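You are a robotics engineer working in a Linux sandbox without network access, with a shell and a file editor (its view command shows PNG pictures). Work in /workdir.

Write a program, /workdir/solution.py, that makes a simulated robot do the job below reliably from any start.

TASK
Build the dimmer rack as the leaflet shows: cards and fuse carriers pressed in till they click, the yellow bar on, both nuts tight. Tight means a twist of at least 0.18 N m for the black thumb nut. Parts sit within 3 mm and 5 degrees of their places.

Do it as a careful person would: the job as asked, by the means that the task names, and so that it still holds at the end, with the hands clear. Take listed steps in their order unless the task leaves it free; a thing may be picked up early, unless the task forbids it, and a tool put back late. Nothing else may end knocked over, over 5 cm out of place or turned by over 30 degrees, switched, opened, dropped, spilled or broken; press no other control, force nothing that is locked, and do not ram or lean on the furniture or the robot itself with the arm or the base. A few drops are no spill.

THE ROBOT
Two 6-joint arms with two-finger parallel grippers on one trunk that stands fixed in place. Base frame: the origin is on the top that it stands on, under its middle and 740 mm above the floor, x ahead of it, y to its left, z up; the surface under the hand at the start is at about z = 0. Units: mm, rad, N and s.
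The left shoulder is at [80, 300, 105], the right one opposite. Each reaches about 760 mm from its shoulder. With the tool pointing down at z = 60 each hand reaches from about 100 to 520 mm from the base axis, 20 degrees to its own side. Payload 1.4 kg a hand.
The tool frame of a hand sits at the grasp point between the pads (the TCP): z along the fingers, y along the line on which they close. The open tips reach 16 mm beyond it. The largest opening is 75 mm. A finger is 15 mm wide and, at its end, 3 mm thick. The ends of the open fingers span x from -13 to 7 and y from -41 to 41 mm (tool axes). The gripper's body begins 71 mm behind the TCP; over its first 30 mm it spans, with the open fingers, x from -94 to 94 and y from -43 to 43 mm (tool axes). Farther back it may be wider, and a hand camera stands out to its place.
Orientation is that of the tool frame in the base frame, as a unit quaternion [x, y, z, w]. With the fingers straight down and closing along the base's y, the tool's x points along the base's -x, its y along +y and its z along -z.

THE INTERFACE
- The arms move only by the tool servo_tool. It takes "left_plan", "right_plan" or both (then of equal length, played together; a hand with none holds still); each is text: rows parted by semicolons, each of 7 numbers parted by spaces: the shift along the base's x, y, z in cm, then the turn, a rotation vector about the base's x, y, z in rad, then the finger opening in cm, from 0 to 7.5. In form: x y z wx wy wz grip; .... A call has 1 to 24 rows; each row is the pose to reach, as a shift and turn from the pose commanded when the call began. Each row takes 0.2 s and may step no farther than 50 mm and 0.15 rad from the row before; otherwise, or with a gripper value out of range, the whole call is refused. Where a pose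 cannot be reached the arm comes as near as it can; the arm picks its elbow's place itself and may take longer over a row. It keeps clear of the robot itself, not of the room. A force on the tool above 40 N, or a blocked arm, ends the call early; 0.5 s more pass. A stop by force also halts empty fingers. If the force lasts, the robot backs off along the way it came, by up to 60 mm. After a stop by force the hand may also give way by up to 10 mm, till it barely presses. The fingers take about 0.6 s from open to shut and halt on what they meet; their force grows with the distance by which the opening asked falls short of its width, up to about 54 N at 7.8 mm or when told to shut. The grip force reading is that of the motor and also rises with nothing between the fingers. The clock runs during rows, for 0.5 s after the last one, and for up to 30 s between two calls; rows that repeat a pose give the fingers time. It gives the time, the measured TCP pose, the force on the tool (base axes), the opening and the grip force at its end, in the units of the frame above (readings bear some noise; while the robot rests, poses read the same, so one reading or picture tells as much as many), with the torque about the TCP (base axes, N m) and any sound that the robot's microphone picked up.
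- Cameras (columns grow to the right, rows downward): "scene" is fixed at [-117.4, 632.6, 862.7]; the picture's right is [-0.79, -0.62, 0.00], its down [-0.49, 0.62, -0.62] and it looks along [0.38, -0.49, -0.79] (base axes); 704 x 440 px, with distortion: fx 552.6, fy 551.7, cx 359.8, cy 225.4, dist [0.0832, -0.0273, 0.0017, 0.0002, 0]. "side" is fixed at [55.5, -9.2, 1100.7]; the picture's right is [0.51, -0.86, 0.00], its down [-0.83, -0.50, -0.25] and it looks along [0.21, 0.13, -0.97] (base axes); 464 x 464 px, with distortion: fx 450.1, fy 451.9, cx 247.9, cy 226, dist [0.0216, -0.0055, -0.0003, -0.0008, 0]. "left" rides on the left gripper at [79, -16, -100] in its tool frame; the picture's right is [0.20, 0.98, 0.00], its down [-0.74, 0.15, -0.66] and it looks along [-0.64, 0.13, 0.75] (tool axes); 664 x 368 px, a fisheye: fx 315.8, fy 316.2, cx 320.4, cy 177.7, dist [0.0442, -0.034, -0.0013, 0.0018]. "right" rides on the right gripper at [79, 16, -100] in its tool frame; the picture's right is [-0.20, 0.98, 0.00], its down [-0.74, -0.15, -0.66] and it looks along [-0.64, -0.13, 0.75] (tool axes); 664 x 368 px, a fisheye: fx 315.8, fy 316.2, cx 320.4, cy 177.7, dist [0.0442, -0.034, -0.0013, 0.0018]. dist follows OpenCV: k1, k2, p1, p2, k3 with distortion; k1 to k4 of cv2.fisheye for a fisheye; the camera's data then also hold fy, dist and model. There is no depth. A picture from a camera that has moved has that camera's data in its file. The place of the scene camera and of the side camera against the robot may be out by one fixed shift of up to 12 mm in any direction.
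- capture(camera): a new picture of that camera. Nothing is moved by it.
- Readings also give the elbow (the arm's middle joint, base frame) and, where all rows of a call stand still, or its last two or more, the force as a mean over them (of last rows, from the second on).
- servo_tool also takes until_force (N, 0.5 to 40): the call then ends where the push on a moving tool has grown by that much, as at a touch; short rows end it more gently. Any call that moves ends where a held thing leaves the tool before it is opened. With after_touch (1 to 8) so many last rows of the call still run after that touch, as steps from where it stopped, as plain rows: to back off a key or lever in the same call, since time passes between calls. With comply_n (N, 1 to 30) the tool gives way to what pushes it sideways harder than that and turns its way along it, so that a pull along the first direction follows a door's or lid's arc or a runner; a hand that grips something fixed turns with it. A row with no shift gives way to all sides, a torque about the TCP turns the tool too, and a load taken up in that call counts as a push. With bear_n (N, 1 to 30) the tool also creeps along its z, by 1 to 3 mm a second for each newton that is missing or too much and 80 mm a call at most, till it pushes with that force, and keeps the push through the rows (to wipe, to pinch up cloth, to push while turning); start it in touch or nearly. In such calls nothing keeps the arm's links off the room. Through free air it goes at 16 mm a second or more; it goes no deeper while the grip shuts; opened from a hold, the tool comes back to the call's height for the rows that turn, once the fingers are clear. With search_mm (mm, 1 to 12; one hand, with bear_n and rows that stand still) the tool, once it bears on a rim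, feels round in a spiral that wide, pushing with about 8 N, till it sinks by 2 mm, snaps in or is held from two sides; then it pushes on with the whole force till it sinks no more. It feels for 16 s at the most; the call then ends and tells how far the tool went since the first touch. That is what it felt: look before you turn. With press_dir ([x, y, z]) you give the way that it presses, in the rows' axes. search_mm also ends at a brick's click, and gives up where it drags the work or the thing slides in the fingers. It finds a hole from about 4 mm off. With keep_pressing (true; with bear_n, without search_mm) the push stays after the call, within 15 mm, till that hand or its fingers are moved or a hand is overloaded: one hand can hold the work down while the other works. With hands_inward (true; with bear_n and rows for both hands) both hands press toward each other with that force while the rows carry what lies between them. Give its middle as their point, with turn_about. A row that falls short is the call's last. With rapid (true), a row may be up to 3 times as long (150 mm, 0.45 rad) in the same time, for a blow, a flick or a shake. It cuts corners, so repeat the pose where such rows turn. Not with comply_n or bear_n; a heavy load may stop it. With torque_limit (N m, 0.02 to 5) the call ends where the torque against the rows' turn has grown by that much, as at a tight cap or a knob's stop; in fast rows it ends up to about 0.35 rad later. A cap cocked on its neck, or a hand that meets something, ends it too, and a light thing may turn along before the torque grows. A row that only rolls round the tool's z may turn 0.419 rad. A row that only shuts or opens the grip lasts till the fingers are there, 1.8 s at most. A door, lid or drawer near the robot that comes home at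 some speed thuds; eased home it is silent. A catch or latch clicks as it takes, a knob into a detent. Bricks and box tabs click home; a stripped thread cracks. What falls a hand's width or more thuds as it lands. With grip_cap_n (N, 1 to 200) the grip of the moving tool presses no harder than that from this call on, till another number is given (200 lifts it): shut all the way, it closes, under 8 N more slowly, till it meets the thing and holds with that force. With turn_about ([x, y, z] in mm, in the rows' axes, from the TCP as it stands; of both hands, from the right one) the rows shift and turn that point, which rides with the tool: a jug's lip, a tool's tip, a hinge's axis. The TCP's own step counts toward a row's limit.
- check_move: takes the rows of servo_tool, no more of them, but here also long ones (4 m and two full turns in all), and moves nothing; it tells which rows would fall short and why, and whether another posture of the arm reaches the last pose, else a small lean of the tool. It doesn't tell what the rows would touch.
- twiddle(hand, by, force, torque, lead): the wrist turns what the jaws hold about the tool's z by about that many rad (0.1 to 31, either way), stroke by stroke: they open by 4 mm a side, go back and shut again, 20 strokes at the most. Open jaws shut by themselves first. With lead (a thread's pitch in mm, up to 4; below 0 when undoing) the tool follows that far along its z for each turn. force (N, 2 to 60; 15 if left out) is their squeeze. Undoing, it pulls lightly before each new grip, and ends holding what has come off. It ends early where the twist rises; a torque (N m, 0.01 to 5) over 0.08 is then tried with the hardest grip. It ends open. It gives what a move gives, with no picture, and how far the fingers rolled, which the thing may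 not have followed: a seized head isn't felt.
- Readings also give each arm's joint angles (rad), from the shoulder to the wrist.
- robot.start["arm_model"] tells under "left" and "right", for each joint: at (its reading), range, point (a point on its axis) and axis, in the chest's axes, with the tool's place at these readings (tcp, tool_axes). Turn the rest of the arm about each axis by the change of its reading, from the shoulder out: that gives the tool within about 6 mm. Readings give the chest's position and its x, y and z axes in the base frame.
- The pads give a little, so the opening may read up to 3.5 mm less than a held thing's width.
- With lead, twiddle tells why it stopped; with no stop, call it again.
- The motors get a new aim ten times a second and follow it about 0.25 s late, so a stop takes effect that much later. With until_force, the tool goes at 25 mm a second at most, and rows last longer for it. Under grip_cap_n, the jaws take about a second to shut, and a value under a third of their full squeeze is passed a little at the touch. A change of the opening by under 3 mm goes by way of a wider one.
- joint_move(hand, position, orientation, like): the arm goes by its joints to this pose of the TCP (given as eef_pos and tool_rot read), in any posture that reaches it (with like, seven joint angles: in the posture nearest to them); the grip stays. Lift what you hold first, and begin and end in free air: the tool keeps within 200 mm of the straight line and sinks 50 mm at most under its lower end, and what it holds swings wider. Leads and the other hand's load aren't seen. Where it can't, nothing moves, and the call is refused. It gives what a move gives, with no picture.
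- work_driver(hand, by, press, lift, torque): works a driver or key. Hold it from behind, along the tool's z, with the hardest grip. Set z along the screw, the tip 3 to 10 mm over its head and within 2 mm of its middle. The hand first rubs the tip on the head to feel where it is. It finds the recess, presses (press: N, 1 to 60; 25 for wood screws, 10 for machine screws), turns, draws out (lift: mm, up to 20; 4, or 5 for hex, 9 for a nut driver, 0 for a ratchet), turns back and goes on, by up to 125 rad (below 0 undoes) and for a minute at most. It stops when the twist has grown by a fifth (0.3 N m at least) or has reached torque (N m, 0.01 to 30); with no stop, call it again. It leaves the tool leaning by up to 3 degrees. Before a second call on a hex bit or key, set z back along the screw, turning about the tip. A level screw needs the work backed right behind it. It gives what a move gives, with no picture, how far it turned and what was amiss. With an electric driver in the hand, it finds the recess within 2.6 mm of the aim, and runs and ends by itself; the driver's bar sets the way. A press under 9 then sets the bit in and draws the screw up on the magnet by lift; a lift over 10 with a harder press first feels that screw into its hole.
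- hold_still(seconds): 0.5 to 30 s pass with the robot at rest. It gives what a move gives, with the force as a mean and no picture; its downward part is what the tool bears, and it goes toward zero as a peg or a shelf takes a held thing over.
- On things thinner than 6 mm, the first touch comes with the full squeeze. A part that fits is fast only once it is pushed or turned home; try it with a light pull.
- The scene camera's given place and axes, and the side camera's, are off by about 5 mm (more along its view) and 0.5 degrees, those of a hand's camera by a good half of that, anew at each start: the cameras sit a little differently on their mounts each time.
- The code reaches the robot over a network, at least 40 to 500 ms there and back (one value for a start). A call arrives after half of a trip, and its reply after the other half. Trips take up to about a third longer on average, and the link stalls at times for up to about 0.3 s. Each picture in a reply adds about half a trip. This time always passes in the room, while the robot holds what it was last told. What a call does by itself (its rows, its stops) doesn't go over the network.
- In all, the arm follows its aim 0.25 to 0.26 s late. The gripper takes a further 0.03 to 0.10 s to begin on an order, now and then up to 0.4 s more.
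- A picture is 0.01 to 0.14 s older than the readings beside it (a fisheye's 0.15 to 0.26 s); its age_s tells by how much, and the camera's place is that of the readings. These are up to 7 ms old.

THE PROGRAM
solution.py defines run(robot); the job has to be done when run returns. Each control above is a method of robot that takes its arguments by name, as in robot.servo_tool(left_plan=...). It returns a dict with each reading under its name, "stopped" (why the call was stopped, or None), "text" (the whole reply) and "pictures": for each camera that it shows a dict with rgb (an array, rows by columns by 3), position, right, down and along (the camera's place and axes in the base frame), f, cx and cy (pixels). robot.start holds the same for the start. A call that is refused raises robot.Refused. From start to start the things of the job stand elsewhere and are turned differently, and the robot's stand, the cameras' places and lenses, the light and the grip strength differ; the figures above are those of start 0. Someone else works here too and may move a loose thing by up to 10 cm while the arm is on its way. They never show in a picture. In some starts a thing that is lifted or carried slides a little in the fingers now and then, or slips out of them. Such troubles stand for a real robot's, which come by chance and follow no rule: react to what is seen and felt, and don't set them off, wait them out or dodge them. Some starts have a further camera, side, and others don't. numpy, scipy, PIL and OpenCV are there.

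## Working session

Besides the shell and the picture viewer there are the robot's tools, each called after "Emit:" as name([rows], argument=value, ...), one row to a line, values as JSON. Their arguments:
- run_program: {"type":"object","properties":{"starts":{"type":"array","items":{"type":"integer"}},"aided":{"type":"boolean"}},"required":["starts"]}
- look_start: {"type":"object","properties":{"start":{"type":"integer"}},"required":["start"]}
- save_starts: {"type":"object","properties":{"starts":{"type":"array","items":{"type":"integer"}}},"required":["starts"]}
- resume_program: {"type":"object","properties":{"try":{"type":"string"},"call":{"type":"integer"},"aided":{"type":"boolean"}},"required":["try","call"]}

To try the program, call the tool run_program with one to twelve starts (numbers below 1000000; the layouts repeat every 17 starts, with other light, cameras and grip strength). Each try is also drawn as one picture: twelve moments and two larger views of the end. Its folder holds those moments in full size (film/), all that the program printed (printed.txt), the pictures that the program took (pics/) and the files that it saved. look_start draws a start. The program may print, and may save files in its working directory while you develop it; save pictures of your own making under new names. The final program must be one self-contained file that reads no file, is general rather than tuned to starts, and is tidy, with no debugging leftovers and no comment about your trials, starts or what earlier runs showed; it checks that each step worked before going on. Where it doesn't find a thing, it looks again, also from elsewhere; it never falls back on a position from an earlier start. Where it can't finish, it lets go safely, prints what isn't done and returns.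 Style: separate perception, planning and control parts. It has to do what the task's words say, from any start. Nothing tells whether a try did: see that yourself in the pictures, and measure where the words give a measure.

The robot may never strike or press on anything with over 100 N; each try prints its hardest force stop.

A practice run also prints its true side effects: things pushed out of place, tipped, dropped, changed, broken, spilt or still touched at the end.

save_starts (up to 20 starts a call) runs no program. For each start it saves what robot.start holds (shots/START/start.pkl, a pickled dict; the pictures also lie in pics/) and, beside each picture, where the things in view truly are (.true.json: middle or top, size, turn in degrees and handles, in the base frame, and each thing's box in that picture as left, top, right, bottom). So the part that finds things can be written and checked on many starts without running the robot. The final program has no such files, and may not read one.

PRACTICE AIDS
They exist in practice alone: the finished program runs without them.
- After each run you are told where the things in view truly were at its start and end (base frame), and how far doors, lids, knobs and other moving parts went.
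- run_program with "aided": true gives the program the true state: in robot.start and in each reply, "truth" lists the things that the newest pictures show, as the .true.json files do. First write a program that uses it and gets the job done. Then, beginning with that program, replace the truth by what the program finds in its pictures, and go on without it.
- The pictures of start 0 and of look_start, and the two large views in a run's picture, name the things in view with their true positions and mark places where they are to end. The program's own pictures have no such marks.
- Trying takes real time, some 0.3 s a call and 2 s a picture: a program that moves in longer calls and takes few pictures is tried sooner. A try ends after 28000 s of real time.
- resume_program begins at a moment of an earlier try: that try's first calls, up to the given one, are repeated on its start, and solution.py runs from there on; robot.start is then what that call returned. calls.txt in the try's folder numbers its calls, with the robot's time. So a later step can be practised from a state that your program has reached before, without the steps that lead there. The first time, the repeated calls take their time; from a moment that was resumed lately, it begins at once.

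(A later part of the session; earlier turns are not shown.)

View /workdir/tmp/a.png

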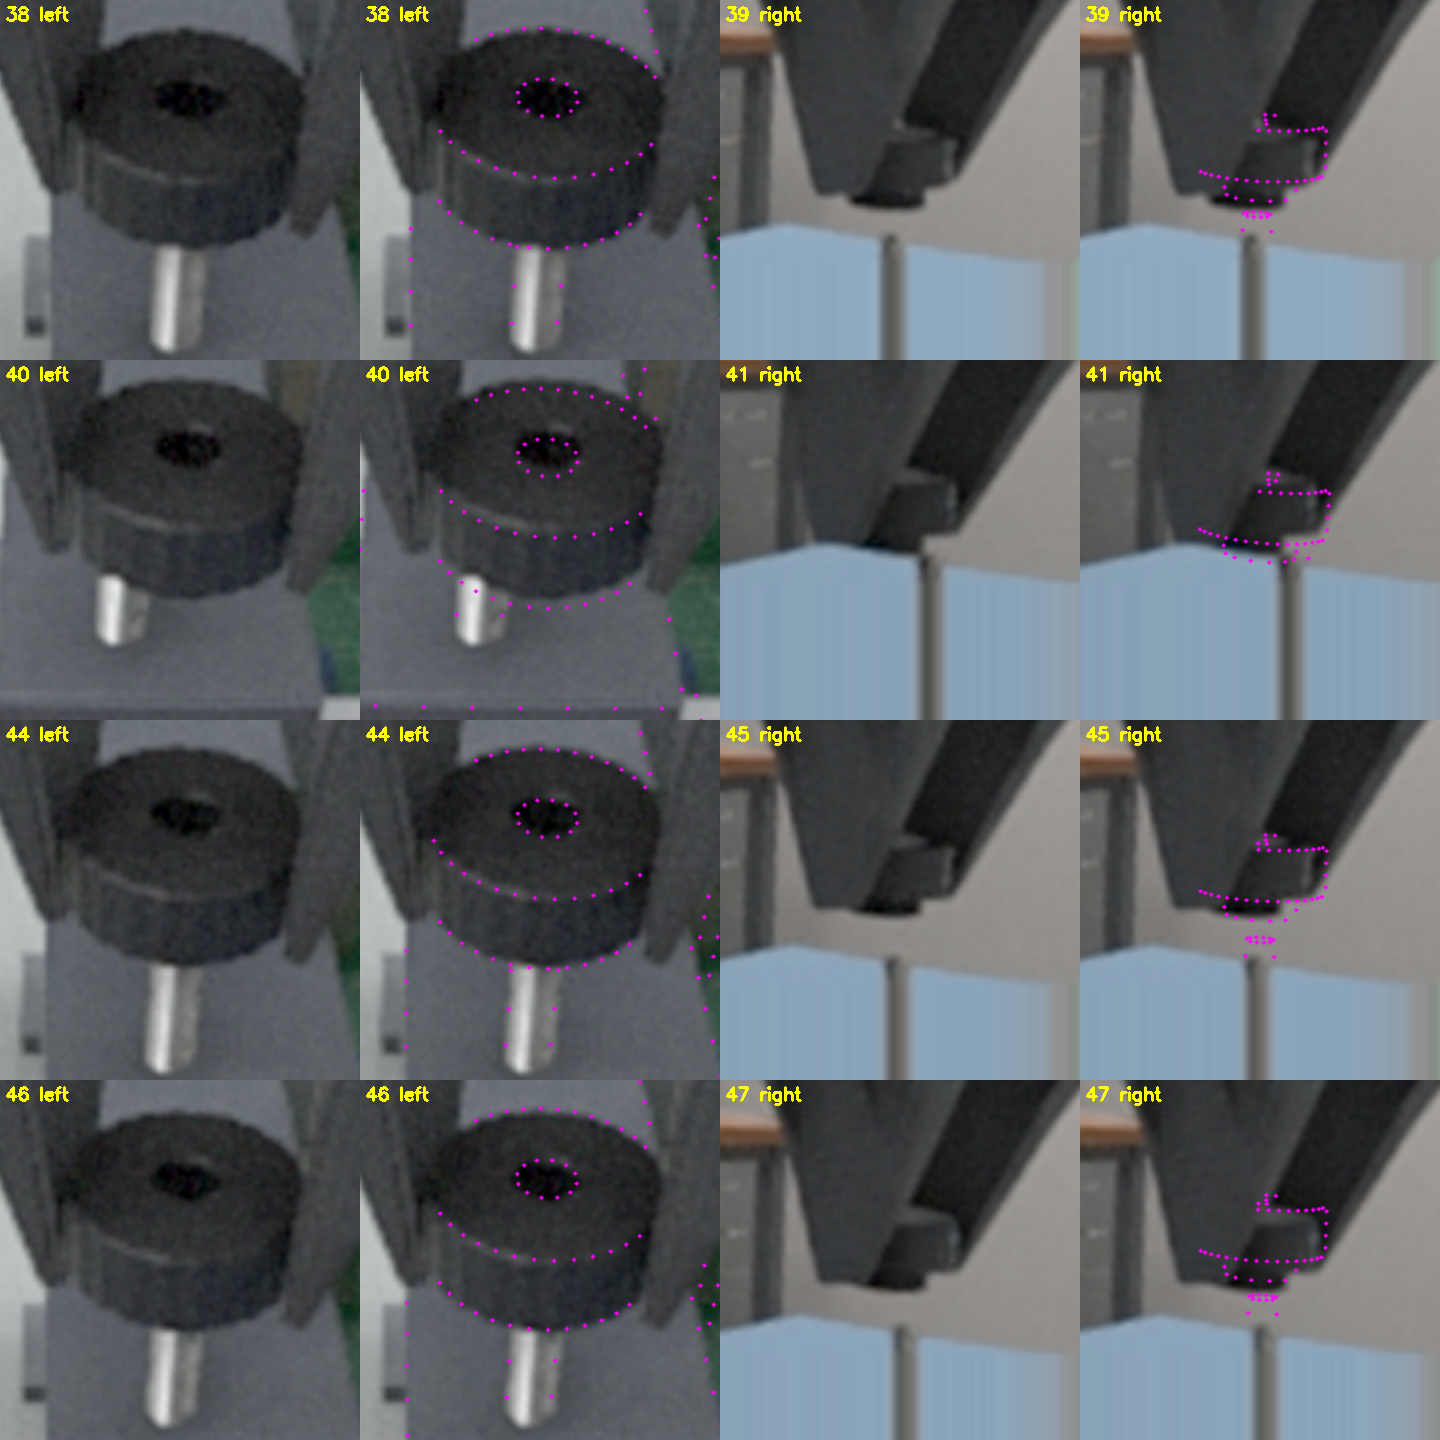

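```bash
cd /workdir; for f in 3 4 5; do echo "--- ex$f"; cat dev/ex$f.py; done; ls runs/014_start2; for r in 013_start2 014_start2 014_start12; do echo == $r; cut -c1-260 runs/$r/dev.txt | head -50; done
```

```text
--- ex3
import pickle
np.set_printoptions(precision=2,suppress=True,linewidth=200)
def log(*a): pass
def run(robot):
    sc=Scene(robot);arm=sc.arms['right'];rows=[]
    def note(tag,rep,C):
        raw=pose(Rotation.from_quat(rep['right_tool_rot']).as_matrix(),rep['right_eef_pos'])
        p=robot.capture(camera='right')['pictures']['right']
        axes = Rotation.from_matrix(np.array([p[key] for key in ("right", "down", "along")]).T).as_matrix()
        rows.append((tag,C,raw,pose(axes,p['position'])@inv(MOUNT['right']),rep['right_force']))
    for n,q in enumerate((np.array([0.6,0.1,0.0,0.9,0.3,0.5]),)):
        note('move',arm.follow([q]),arm.aim)
        s=np.radians(0.2)*np.array([1,-1,1,-1,1,1])
        for d in [1]*9+[-1]*14+[1]*10+[-3,3,-4,4,-5,5,-6,6]:
            q=q+d*s;note(n,arm.send(forward('right',np.array([q]*2))),arm.aim)
    pickle.dump(rows,open('ex.pkl','wb'))
--- ex4
def run(robot):
    x=X(robot,'right','control');x.show('start');x.r=robot.hold_still(seconds=1);x.show('still');x.resync()
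    x.log('q',x.q,'aim',inverse('right',x.aim)[0],x.aim[:3,3]-x.T[:3,3])
    for F in (4,8,12,14,16,18,20,24,28,32,20,10,0):
        dq=x.give(x.q,-F*EZ,np.array([0,0,9.]))
        x.goq(x.q+dq,4,'F %d'%F,3);x.log('      ',dq,x.aim[:3,3]-x.T[:3,3])
        if x.r['stopped']: x.resync()
    robot.capture(camera='left');robot.capture(camera='right')
--- ex5
import pickle
def run(robot):
    x=X(robot,'right','none');x.open=75;rng=np.random.default_rng(1);out=[]
    x.show=lambda tag:setattr(x,'T',x.pose())
    q0=inverse('right',pose(rot(EY*math.pi)@rot(EY*-.2)@rot(EZ*.5),(330,-230,175)))[0];x.log(q0)
    x.goq(q0,12,'')
    def path(qs,tag,**kw):
        x.send(forward('right',np.array(qs)),'',**kw);x.log(tag,x.T[:3,3]-x.aim[:3,3],np.degrees(rotvec(x.T[:3,:3]@x.aim[:3,:3].T)),x.T[:3,3],x.r['time'])
    s=np.radians([1,1,1,-1,1,1.]);a=q0-2*s
    for step,n,rows in((.002,8,1),(.02,10,1),(.06,10,1),(.15,10,1),(.02,6,12)):
        path([a,a,a]+list(np.linspace(a,q0,3)[1:])+[q0]*2,'run');q=q0
        for k in range(n):
            qs=q+np.outer(np.arange(1,rows+1),s*step);q=qs[-1];path(list(qs)+[q],'step %g x%d'%(step,rows))
    for k in range(8): path([a,a,a]+list(np.linspace(a,q0-.2*s,3)[1:])+list(np.linspace(q0-.2*s,q0,11)[1:]),'slow end')
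    for k in range(8): path([a,a,a]+list(np.linspace(a,q0,3)[1:])+[q0]*2,'until',until_force=20)
calls.txt
dev.txt
ex.pkl
film
film.png
pics
printed.txt
solution.py
== 013_start2
start t 220.7 d [0. 0. 0.] [0. 0. 0.] F [-1.4, -0.1, 4.1] None M [-0.13, 0.24, 0.03] gap 10.9   [([351.0, 15.0, 79.0], -90.0, 0)]
still t 222.4 d [0. 0. 0.] [0. 0. 0.] F [-1.3, -1.0, 5.0] [-1.56, -0.41, 3.86] M [-0.08, 0.24, 0.01] gap 10.9   [([351.0, 15.0, 79.0], -90.0, 0)]
q [ 1.04  0.2   0.31  0.39 -0.85  0.7 ] aim [ 1.04  0.21  0.32  0.39 -0.84  0.71] [ -0.81  -1.73 -11.29]
F 4 t 224.6 d [-1.  -0.2 -0.5] [ 0.03 -0.15  0.42] F [-0.7, 0.2, 3.6] [-0.07, 0.29, 3.48] M [-0.14, 0.0, -0.09] gap 10.9   [([351.0, 15.0, 78.0], -90.0, 1)]
       [0.   0.02 0.02 0.04 0.04 0.  ] [ -8.18  -6.14 -20.23]
F 8 t 226.7 d [-1.9  0.5 -1.3] [ 0.1  -0.23  0.99] F [1.7, 1.6, 7.2] [0.22, 2.33, 8.35] M [-0.24, 0.08, -0.24] gap 11.2   [([351.0, 15.0, 78.0], -90.0, 1)]
       [0.   0.04 0.03 0.09 0.07 0.  ] [-18.34 -14.86 -39.74]
F 12 t 228.8 d [-2.7  0.  -3.6] [-0.21 -0.13  1.07] F [1.0, 1.4, 10.0] [0.96, 1.59, 10.49] M [-0.2, -0.01, -0.25] gap 11.2   [([351.0, 15.0, 76.0], -90.0, 1)]
       [0.   0.06 0.05 0.13 0.1  0.  ] [-29.41 -23.11 -57.09]
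F 14 t 231.0 d [-2.9 -0.8 -4.6] [-0.27 -0.23  1.17] F [1.3, 2.4, 11.5] [1.07, 2.01, 11.73] M [-0.27, 0.04, -0.32] gap 11.2   [([351.0, 15.0, 76.0], -90.0, 1)]
       [0.   0.07 0.06 0.15 0.12 0.  ] [-35.75 -27.7  -66.77]
F 16 t 233.1 d [-3.3 -1.  -8.6] [-0.28  0.13  1.42] F [1.9, 2.9, 13.6] [2.95, 3.23, 12.68] M [-0.36, 0.16, -0.39] gap 11.2  {'heard': 'snap'} [([351.0, 15.0, 72.0], -90.0, 0)]
       [0.   0.08 0.07 0.17 0.14 0.  ] [-41.53 -33.67 -72.17]
F 18 t 235.2 d [-3.1 -1.6 -9.4] [-0.44  0.13  1.46] F [1.5, 1.3, 16.4] [1.36, 0.92, 16.86] M [-0.18, 0.27, -0.2] gap 11.2   [([351.0, 15.0, 72.0], -90.0, 0)]
       [0.   0.09 0.08 0.19 0.16 0.  ] [-48.71 -39.46 -82.99]
F 20 t 237.4 d [ -3.9  -3.1 -11.4] [-0.69  0.23  1.45] F [2.3, 1.8, 19.2] [2.02, 1.86, 18.47] M [-0.36, 0.21, -0.35] gap 11.2   [([351.0, 15.0, 72.0], -90.0, 0)]
       [0.   0.1  0.09 0.22 0.17 0.  ] [-54.07 -44.27 -89.3 ]
F 24 t 239.6 d [ -3.8  -4.2 -14.7] [-0.85  0.13  1.49] F [1.9, 2.7, 21.9] [1.74, 3.4, 22.6] M [-0.44, 0.19, -0.4] gap 11.2   [([351.0, 15.0, 72.0], -90.0, 0)]
       [0.   0.12 0.1  0.26 0.21 0.01] [ -68.02  -56.49 -101.26]
F 28 t 242.2 d [-0.8 -0.1 -6.6] [ 1.21 -1.31  1.37] F [0.6, 2.9, -1.1] [2.81, 3.04, 26.18] M [-0.14, 0.06, -0.29] gap 11.2 stopped in row 7 (right hand): the arm was blocked; the commanded pose is now the measured one {'stops so far': 1, 'stopped in row 7 (rig
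       [0.   0.14 0.12 0.3  0.24 0.01] [ -84.82  -74.83 -124.65]
F 32 t 244.3 d [-2.6  0.4 -7.2] [ 1.18 -0.65  0.95] F [3.8, 1.2, 3.5] [3.97, 1.26, 3.59] M [-0.43, -0.28, 0.13] gap 11.2  {'stops so far': 1} [([351.0, 15.0, 72.0], -90.0, 0)]
       [0.   0.16 0.14 0.37 0.27 0.  ] [ -94.71  -88.95 -132.11]
F 20 t 246.6 d [ 0.9  2.9 -7.3] [-1.33 -3.09 -0.16] F [-10.2, -9.5, 3.2] [-11.65, -10.16, 3.76] M [0.49, 0.23, 0.06] gap 11.2  {'stops so far': 1} [([351.0, 15.0, 72.0], -90.0, 1)]
       [0.   0.1  0.09 0.22 0.17 0.  ] [-58.54 -49.7  -93.03]
F 10 t 248.7 d [20.5  7.3 -2.4] [ -8.95 -10.91  -0.59] F [-21.4, -20.2, 2.1] [-22.29, -20.72, 1.86] M [0.95, 0.56, 1.02] gap 13.7  {'stops so far': 1} [([362.0, 16.0, 80.0], -90.0, 9)]
       [0.   0.05 0.04 0.11 0.09 0.  ] [-43.09 -21.88 -55.42]
F 0 t 249.8 d [12.1  4.8 -2.6] [-13.38 -11.48   0.9 ] F [-6.6, -4.5, 1.6] None M [0.5, 0.16, 0.5] gap 13.7 stopped in row 2 (right hand): the force on the tool passed its limit at 48 N (the readings are from after the stop); the commanded pose is now the measu
       [0. 0. 0. 0. 0. 0.] [8.4 2.5 0.2]
== 014_start2
[ 0.18 -0.01  0.05  1.33 -0.03  0.67]
run 2 1 [ 0.12  0.37 -0.05 -0.17  0.35  0.18] [0.175, -0.016, 0.0, 1.627, 1.332, 1.611, 0.67]
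run 2 1 [-0.15  0.11  0.41 -0.28  0.41  0.02] [0.178, -0.012, 0.0, 1.62, 1.335, 1.613, 0.674]
run 2 1 [-0.11  0.41  0.09 -0.31  0.2  -0.14] [0.178, -0.017, 0.0, 1.623, 1.337, 1.611, 0.677]
run 2 1 [-0.11  0.53 -0.34 -0.04  0.34 -0.15] [0.176, -0.021, 0.0, 1.632, 1.33, 1.607, 0.677]
run 2 1 [-0.11  0.59 -0.13 -0.23  0.44 -0.  ] [0.173, -0.024, 0.0, 1.627, 1.333, 1.613, 0.674]
run 2 2 [-0.09  0.26  0.08 -0.13  0.4  -0.07] [0.182, -0.016, 0.0, 1.621, 1.337, 1.611, 0.675]
run 2 2 [-0.13  0.23  0.11 -0.21  0.22 -0.09] [0.176, -0.017, 0.0, 1.623, 1.333, 1.611, 0.672]
run 2 2 [ 0.24  0.12  0.17 -0.1   0.28  0.25] [0.171, -0.012, 0.0, 1.62, 1.333, 1.609, 0.667]
run 2 2 [-0.13  0.35  0.3  -0.46  0.39 -0.19] [0.18, -0.016, 0.0, 1.623, 1.335, 1.611, 0.675]
run 2 2 [ 0.27  0.22  0.01 -0.34  0.11  0.44] [0.173, -0.017, 0.0, 1.627, 1.335, 1.611, 0.665]
run 2 4 [ 0.32  0.43  0.06 -0.23  0.47  0.45] [0.171, -0.017, 0.0, 1.621, 1.333, 1.614, 0.665]
run 2 4 [ 0.25  0.62 -0.43  0.03  0.38  0.46] [0.173, -0.019, 0.0, 1.628, 1.33, 1.611, 0.665]
run 2 4 [ 0.14  0.31  0.04 -0.2   0.37  0.02] [0.173, -0.014, 0.0, 1.623, 1.335, 1.613, 0.668]
run 2 4 [ 0.02  0.47  0.32 -0.35  0.48 -0.14] [0.175, -0.019, 0.0, 1.62, 1.337, 1.616, 0.674]
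run 2 4 [ 0.14  0.26 -0.06 -0.08  0.45 -0.09] [0.175, -0.014, 0.0, 1.625, 1.332, 1.614, 0.674]
run 1.4 3 [-0.08  0.1   0.31 -0.37  0.34  0.01] [0.18, -0.012, 0.0, 1.62, 1.335, 1.611, 0.67]
run 1.4 3 [ 0.02  0.4   0.05 -0.12  0.48 -0.05] [0.176, -0.017, 0.0, 1.621, 1.333, 1.616, 0.675]
run 1.4 3 [ 0.07  0.34  0.22 -0.32  0.49  0.  ] [0.175, -0.014, 0.0, 1.621, 1.337, 1.616, 0.67]
run 1.4 3 [ 0.08  0.32 -0.08 -0.25  0.5  -0.06] [0.176, -0.016, 0.0, 1.625, 1.335, 1.614, 0.674]
run 1.4 3 [ 0.04  0.37  0.06 -0.2   0.23  0.05] [0.176, -0.016, 0.0, 1.621, 1.335, 1.613, 0.674]
run 3 4 [ 0.32  0.44  0.04 -0.15  0.21  0.2 ] [0.171, -0.021, 0.0, 1.62, 1.333, 1.604, 0.667]
run 3 4 [ 0.18  0.4   0.03 -0.13  0.32  0.05] [0.171, -0.016, 0.0, 1.621, 1.332, 1.613, 0.672]
run 3 4 [-0.1   0.5   0.11 -0.21  0.43 -0.33] [0.176, -0.017, 0.0, 1.621, 1.333, 1.614, 0.675]
run 3 4 [ 0.28  0.55 -0.2   0.01  0.2   0.43] [0.171, -0.021, 0.0, 1.625, 1.333, 1.609, 0.667]
run 3 4 [-0.02  0.79 -0.46  0.11  0.2  -0.03] [0.178, -0.024, 0.0, 1.632, 1.33, 1.609, 0.672]
run -2 2 [-0.33 -0.26  0.    0.03 -0.23 -0.26] [0.183, -0.007, 0.0, 1.623, 1.328, 1.602, 0.681]
run -2 2 [-0.17 -0.23 -0.69  0.54 -0.27 -0.1 ] [0.178, -0.007, 0.0, 1.634, 1.319, 1.6, 0.674]
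run -2 2 [-0.35 -0.6  -0.01  0.32 -0.38 -0.17] [0.182, 0.002, 0.0, 1.627, 1.326, 1.597, 0.677]
run -2 2 [-0.05 -0.63  0.18  0.01 -0.35 -0.11] [0.176, -0.002, 0.0, 1.625, 1.328, 1.599, 0.675]
run -2 2 [-0.21 -0.2  -0.49  0.33 -0.04 -0.39] [0.176, -0.005, 0.0, 1.632, 1.323, 1.604, 0.682]
run -2 4 [-0.2  -0.19 -0.53  0.44 -0.4  -0.15] [0.182, -0.007, 0.0, 1.632, 1.328, 1.597, 0.674]
run -2 4 [-0.36 -0.19 -0.03 -0.09 -0.08 -0.37] [0.182, -0.007, 0.0, 1.623, 1.332, 1.604, 0.682]
run -2 4 [-0.19 -0.33  0.   -0.04 -0.47 -0.3 ] [0.18, -0.01, 0.0, 1.625, 1.326, 1.595, 0.677]
run -2 4 [-0.45 -0.05 -0.1   0.14 -0.19 -0.32] [0.185, -0.01, 0.0, 1.628, 1.332, 1.604, 0.679]
run -2 4 [-0.29 -0.08 -0.4   0.27  0.04 -0.23] [0.18, -0.009, 0.0, 1.63, 1.328, 1.609, 0.677]
dither 1.2 0.85 1 [-0.21 -0.05  0.03 -0.11  0.22 -0.3 ] [0.183, -0.012, 0.0, 1.621, 1.33, 1.613, 0.674]
dither 1.2 0.85 1 [-0.24 -0.24  0.14 -0.01  0.22 -0.42] [0.178, -0.009, 0.0, 1.621, 1.33, 1.611, 0.684]
dither 1.2 0.85 1 [-0.21 -0.29  0.15 -0.21  0.15 -0.11] [0.178, -0.005, 0.0, 1.62, 1.33, 1.616, 0.677]
dither 1.2 0.85 1 [-0.02 -0.34  0.43 -0.32  0.17 -0.24] [0.171, -0.009, 0.0, 1.62, 1.339, 1.611, 0.667]
dither 1.6 0.85 1 [ 0.01  0.06 -0.31  0.25  0.18 -0.17] [0.176, -0.009, 0.0, 1.623, 1.33, 1.611, 0.668]
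dither 1.6 0.85 1 [-0.   -0.17  0.43 -0.5   0.1  -0.12] [0.176, -0.009, 0.0, 1.618, 1.33, 1.599, 0.672]
dither 1.6 0.85 1 [ 0.16 -0.06 -0.07  0.11  0.08  0.04] [0.166, -0.005, 0.0, 1.623, 1.33, 1.609, 0.672]
dither 1.6 0.85 1 [-0.11 -0.13  0.34 -0.11  0.1  -0.1 ] [0.18, -0.012, 0.0, 1.623, 1.33, 1.613, 0.675]
dither 2.4 0.85 1 [ 0.04 -0.41  0.26 -0.23  0.06  0.03] [0.178, -0.005, 0.0, 1.616, 1.337, 1.616, 0.667]
dither 2.4 0.85 1 [-0.01 -0.03  0.23 -0.16  0.16 -0.06] [0.176, -0.017, 0.0, 1.621, 1.333, 1.604, 0.668]
dither 2.4 0.85 1 [ 0.03  0.01 -0.15  0.24  0.   -0.07] [0.173, -0.009, 0.0, 1.614, 1.342, 1.611, 0.67]
dither 2.4 0.85 1 [ 0.05  0.03 -0.07  0.02  0.13  0.03] [0.18, -0.01, 0.0, 1.616, 1.333, 1.602, 0.668]
dither 1.2 0.85 2 [-0.24 -0.33  0.37  0.07  0.2  -0.1 ] [0.18, -0.002, 0.0, 1.614, 1.332, 1.609, 0.672]
dither 1.2 0.85 2 [-0.1   0.13 -0.43  0.18  0.36 -0.24] [0.169, -0.012, 0.0, 1.627, 1.332, 1.611, 0.681]
== 014_start12
[ 0.18 -0.01  0.05  1.33 -0.03  0.67]
run 2 1 [ 0.22  0.66 -0.27 -0.24  0.34  0.27] [0.175, -0.021, 0.0, 1.63, 1.332, 1.611, 0.668]
run 2 1 [ 0.42  0.11 -0.03 -0.06 -0.03  0.31] [0.168, -0.012, 0.0, 1.627, 1.33, 1.606, 0.667]
run 2 1 [-0.01 -0.11  0.31 -0.25  0.43  0.09] [0.175, -0.009, 0.0, 1.62, 1.335, 1.613, 0.67]
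run 2 1 [ 0.07  0.03  0.38 -0.19  0.43  0.3 ] [0.173, -0.012, 0.0, 1.62, 1.33, 1.611, 0.67]
run 2 1 [-0.19  0.22  0.47 -0.66  0.61 -0.06] [0.175, -0.017, 0.0, 1.616, 1.34, 1.616, 0.674]
run 2 2 [-0.02  0.11  0.43 -0.44  0.33 -0.01] [0.18, -0.016, 0.0, 1.618, 1.34, 1.609, 0.674]
run 2 2 [-0.21  0.23  0.01 -0.21  0.44 -0.04] [0.18, -0.017, 0.0, 1.625, 1.333, 1.616, 0.674]
run 2 2 [-0.11  0.35  0.16 -0.61  0.38 -0.32] [0.178, -0.017, 0.0, 1.621, 1.342, 1.613, 0.677]
run 2 2 [ 0.2   0.17  0.37 -0.59  0.33  0.25] [0.173, -0.012, 0.0, 1.62, 1.339, 1.609, 0.667]
run 2 2 [ 0.18  0.25  0.05 -0.29  0.42  0.38] [0.175, -0.017, 0.0, 1.627, 1.335, 1.614, 0.665]
run 2 4 [ 0.13 -0.06  0.59 -0.6   0.34  0.49] [0.173, -0.009, 0.0, 1.614, 1.337, 1.611, 0.665]
run 2 4 [ 0.21  0.32 -0.05 -0.12  0.26  0.19] [0.173, -0.014, 0.0, 1.623, 1.333, 1.609, 0.668]
run 2 4 [ 0.06  0.27  0.35 -0.62  0.45 -0.05] [0.173, -0.014, 0.0, 1.62, 1.342, 1.614, 0.672]
run 2 4 [ 0.05  0.29 -0.07  0.06  0.52 -0.08] [0.175, -0.016, 0.0, 1.627, 1.33, 1.616, 0.672]
run 2 4 [-0.02  0.17  0.33 -0.34  0.63 -0.24] [0.18, -0.01, 0.0, 1.616, 1.337, 1.616, 0.677]
run 1.4 3 [ 0.24 -0.    0.79 -0.57  0.5   0.1 ] [0.175, -0.009, 0.0, 1.611, 1.34, 1.613, 0.667]
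run 1.4 3 [ 0.19 -0.12  0.52 -0.38  0.32 -0.01] [0.173, -0.009, 0.0, 1.614, 1.337, 1.613, 0.674]
run 1.4 3 [ 0.    0.04  0.46 -0.35  0.45  0.04] [0.176, -0.009, 0.0, 1.618, 1.337, 1.614, 0.668]
run 1.4 3 [ 0.19 -0.16  0.63 -0.68  0.37  0.15] [0.176, -0.009, 0.0, 1.614, 1.34, 1.611, 0.672]
run 1.4 3 [-0.23  0.11  0.49 -0.53  0.6  -0.3 ] [0.18, -0.01, 0.0, 1.614, 1.34, 1.618, 0.679]
run 3 4 [ 0.16  0.15  0.55 -0.52  0.31  0.05] [0.176, -0.016, 0.0, 1.611, 1.34, 1.606, 0.668]
run 3 4 [ 0.03  0.08  0.4  -0.13  0.51 -0.19] [0.173, -0.01, 0.0, 1.616, 1.332, 1.614, 0.675]
run 3 4 [ 0.05  0.08  0.35 -0.4   0.36 -0.17] [0.176, -0.012, 0.0, 1.62, 1.335, 1.614, 0.674]
run 3 4 [ 0.48  0.47  0.31 -0.54  0.13  0.4 ] [0.168, -0.021, 0.0, 1.618, 1.34, 1.607, 0.665]
run 3 4 [ 0.15  0.4  -0.26  0.01  0.55  0.05] [0.175, -0.017, 0.0, 1.628, 1.332, 1.614, 0.67]
run -2 2 [-0.22 -0.32 -0.34  0.27 -0.43 -0.39] [0.182, -0.005, 0.0, 1.628, 1.325, 1.6, 0.684]
run -2 2 [-0.27 -0.54  0.37 -0.16 -0.08 -0.4 ] [0.178, -0.002, 0.0, 1.616, 1.332, 1.602, 0.679]
run -2 2 [-0.26 -0.24 -0.32  0.12 -0.05 -0.42] [0.18, -0.005, 0.0, 1.632, 1.328, 1.602, 0.682]
run -2 2 [-0.26 -0.13 -0.31  0.15 -0.12 -0.29] [0.178, -0.009, 0.0, 1.63, 1.328, 1.602, 0.677]
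run -2 2 [-0.34 -0.32 -0.72  0.66 -0.27 -0.54] [0.18, -0.002, 0.0, 1.635, 1.316, 1.6, 0.686]
run -2 4 [-0.32 -0.25 -0.35  0.47 -0.19 -0.14] [0.183, -0.005, 0.0, 1.627, 1.328, 1.602, 0.675]
run -2 4 [-0.23 -0.22 -0.28 -0.01 -0.22 -0.04] [0.18, -0.007, 0.0, 1.628, 1.33, 1.602, 0.675]
run -2 4 [-0.15 -0.13 -0.14  0.07 -0.3  -0.02] [0.182, -0.014, 0.0, 1.628, 1.325, 1.599, 0.674]
run -2 4 [-0.03 -0.12 -0.49  0.35 -0.23 -0.16] [0.178, -0.01, 0.0, 1.637, 1.326, 1.604, 0.675]
run -2 4 [-0.38 -0.29 -0.12 -0.01 -0.04 -0.32] [0.18, -0.007, 0.0, 1.627, 1.333, 1.606, 0.675]
dither 1.2 0.85 1 [-0.02 -0.13  0.22 -0.21  0.17 -0.  ] [0.18, -0.01, 0.0, 1.62, 1.33, 1.609, 0.667]
dither 1.2 0.85 1 [ 0.09 -0.17  0.42 -0.14 -0.01  0.  ] [0.173, -0.009, 0.0, 1.616, 1.332, 1.607, 0.677]
dither 1.2 0.85 1 [ 0.05 -0.24  0.17 -0.07 -0.04 -0.01] [0.173, -0.007, 0.0, 1.618, 1.328, 1.611, 0.675]
dither 1.2 0.85 1 [-0.17 -0.06  0.03 -0.05  0.11 -0.14] [0.173, -0.014, 0.0, 1.628, 1.332, 1.609, 0.665]
dither 1.6 0.85 1 [-0.12 -0.29  0.13 -0.1   0.21 -0.28] [0.182, -0.003, 0.0, 1.616, 1.335, 1.614, 0.672]
dither 1.6 0.85 1 [ 0.05 -0.12  0.1  -0.12 -0.13  0.02] [0.176, -0.009, 0.0, 1.623, 1.325, 1.595, 0.67]
dither 1.6 0.85 1 [-0.1  -0.2   0.46 -0.43  0.16  0.05] [0.169, -0.003, 0.0, 1.616, 1.339, 1.611, 0.672]
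dither 1.6 0.85 1 [ 0.13 -0.02  0.16 -0.14  0.01  0.13] [0.176, -0.014, 0.0, 1.627, 1.33, 1.613, 0.67]
dither 2.4 0.85 1 [ 0.   -0.1   0.26 -0.23 -0.06  0.1 ] [0.178, -0.01, 0.0, 1.616, 1.337, 1.614, 0.665]
dither 2.4 0.85 1 [-0.14 -0.   -0.   -0.06  0.14 -0.19] [0.178, -0.017, 0.0, 1.625, 1.332, 1.602, 0.672]
dither 2.4 0.85 1 [-0.16 -0.06 -0.02 -0.03  0.19 -0.14] [0.175, -0.009, 0.0, 1.613, 1.346, 1.613, 0.67]
dither 2.4 0.85 1 [-0.04 -0.06  0.25 -0.2   0.16 -0.2 ] [0.18, -0.01, 0.0, 1.611, 1.337, 1.602, 0.672]
dither 1.2 0.85 2 [-0.23 -0.11  0.28  0.03  0.27 -0.31] [0.178, -0.005, 0.0, 1.614, 1.333, 1.609, 0.674]
dither 1.2 0.85 2 [-0.13 -0.22  0.4  -0.22  0.13 -0.03] [0.171, -0.009, 0.0, 1.614, 1.339, 1.607, 0.677]
```

```bash
cd /workdir && grep -l "twiddle" runs/*/calls.txt | head; for r in $(grep -l "twiddle" runs/*/calls.txt | head -3); do d=$(dirname $r); echo == $d; grep -h "twiddle\|crack\|torque_limit" $d/dev.txt 2>/dev/null| cut -c1-330 | head -14; done; tail -5 runs/017_start2/printed.txt; ls runs/017_start2; cat shots/2/pics/*scene*.true.json | head -c 1500
```

```text
runs/009_start12/calls.txt
runs/009_start2/calls.txt
== runs/009_start12
[1837 c819 v200 cpu125]     twiddle left {'hand': 'left', 'by': 25.0, 'force': 15, 'torque': 0.3, 'lead': 0.8} t 1582.0 F [-0.6, 0.3, -0.6] gap 0.0 0.1 the grip shut on nothing {'fingers rolled': 3.665, 'strokes': 2}
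[1837 c819 v200 cpu125]       twiddled [ -7.99   9.26  -1.49   1.04  -1.27 -28.46] [-0.41  0.18  0.02  1.41 -0.07 -1.19] 0]]
[1977 c860 v209 cpu126]     twiddle right {'hand': 'right', 'by': 25.0, 'force': 15, 'torque': 0.3, 'lead': 0.8} t 1715.5 F [0.9, 0.2, 0.1] gap 58.5 0.0  {'fingers rolled': 16.232, 'strokes': 6}
[1977 c860 v209 cpu126]       twiddled [ -1.55  -1.69 -10.67   4.85   3.09 150.8 ] [ 0.61  0.19 -0.02  1.39 -0.04  1.62] 0]]
[2052 c862 v210 cpu127]     twiddle right {'hand': 'right', 'by': 25.0, 'force': 15, 'torque': 0.3, 'lead': 0.8} t 1782.6 F [-0.2, 0.2, -0.2] gap 58.5 0.1  {'fingers rolled': 12.566, 'strokes': 5}
[2052 c862 v210 cpu127]       twiddled [ -2.78  -2.62 -17.95   5.34   4.21 151.95] [ 0.61  0.19  0.01  1.36 -0.06  1.61] 0]]
[2120 c864 v211 cpu127]     twiddle right {'hand': 'right', 'by': 25.0, 'force': 15, 'torque': 0.3, 'lead': 0.8} t 1847.6 F [-0.8, 0.5, -0.5] gap 74.7 0.1  {'fingers rolled': 9.425, 'strokes': 4}
[2120 c864 v211 cpu127]       twiddled [ -0.86  -0.61 -21.95   5.99   3.15 154.29] [ 0.62  0.21  0.    1.36 -0.05  1.57] 0]]
[2164 c866 v212 cpu127]     twiddle right {'hand': 'right', 'by': 25.0, 'force': 15, 'torque': 0.3, 'lead': 0.8} t 1886.6 F [0.0, 0.7, -1.0] gap 39.0 0.1 the twist at the wrist rose to the torque asked for {'fingers rolled': 1.972, 'strokes': 4}
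[2164 c866 v212 cpu127]       twiddled [ -2.65  -2.04 -26.32  -3.86   0.37 -86.67] [ 0.79  0.39 -0.19  1.39 -0.05 -0.31] 0]]
== runs/009_start2
[2000 c876 v230 cpu170]     twiddle left {'hand': 'left', 'by': 25.0, 'force': 15, 'torque': 0.3, 'lead': 0.8} t 1704.0 F [-0.5, -0.1, 0.2] gap 0.0 45.5 the grip shut on nothing {'stops so far': '1, the hardest at 40 N', 'fingers rolled': 8.343, 'strokes': 4}
[2000 c876 v230 cpu170]       twiddled [ 3.92 -1.71  9.59  7.06 -2.27 81.6 ] [-0.76  0.24 -0.11  1.4   0.1   0.45] 0]]
[2095 c916 v239 cpu172]     twiddle right {'hand': 'right', 'by': 25.0, 'force': 15, 'torque': 0.3, 'lead': 0.8} t 1782.6 F [-0.2, 0.6, 0.3] gap 5.3 18.0 the grip shut on nothing {'stops so far': '1, the hardest at 40 N', 'fingers rolled': 0.0, 'strokes': 0}
[2095 c916 v239 cpu172]       twiddled [  -0.21   -5.74   -3.23   -0.08   -3.96 -178.96] [ 0.79  0.32 -0.15  1.46 -0.01 -1.06] 0]]
  File "solution.py", line 2102, in experiment
    raise SystemError('done')
SystemError: done

calls 214 views 81 cpu 50 real 858
calls.txt
dev.pkl
dev.txt
film
film.png
pics
printed.txt
solution.py
{"time_s": 0.0, "things": [{"name": "locking bar", "centre": [255.0, 267.0, 23.0], "size": [236.0, 14.0, 10.0], "yaw": -90.0, "tilt": 0, "foot_top_z": [18.0, 28.0], "box": [254, 313, 326, 409]}, {"name": "power card", "centre": [216.0, 77.0, 31.0], "size": [26.0, 112.0, 100.0], "yaw": -22.0, "tilt": 53, "foot_top_z": [-10.0, 71.0], "box": [351, 254, 399, 306]}, {"name": "triac card", "centre": [407.0, 346.0, 37.0], "size": [26.0, 112.0, 100.0], "yaw": -85.0, "tilt": 77, "foot_top_z": [-9.0, 83.0], "box": [159, 306, 236, 384]}, {"name": "control card", "centre": [207.0, -129.0, 18.0], "size": [26.0, 112.0, 100.0], "yaw": 16.0, "tilt": 74, "foot_top_z": [-14.0, 50.0], "box": [389,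 206, 438, 249]}, {"name": "triac card", "centre": [472.0, -183.0, 20.0], "size": [26.0, 112.0, 100.0], "yaw": -164.0, "tilt": 87, "foot_top_z": [4.0, 35.0], "box": [318, 170, 348, 186]}, {"name": "triac card", "centre": [516.0, 230.0, 19.0], "size": [26.0, 112.0, 100.0], "yaw": 129.0, "tilt": 91, "foot_top_z": [3.0, 35.0], "box": [168, 259, 234, 308]}, {"name": "fuse carrier", "centre": [285.0, -377.0, 20.0], "size": [16.0, 16.0, 40.0], "yaw": 73.0, "tilt": 0, "foot_top_z": [0.0, 40.0], "box": [420, 159, 426, 173]}, {"name": "fuse carrier", "centre": [290.0, -426.0, 20.0], "size": [16.0, 16.0, 40.0], "yaw": 15.0, "tilt": 0, "foot_top_z": [0.0, 40.0], "box": [425, 150, 431, 165]}, {"name": "fuse carrier", "centre": [341.0, -385.0, 20.0], "size": [16.0, 16.0, 40.0], "yaw": -118.0, "tilt": 0, "foot_top_z
```

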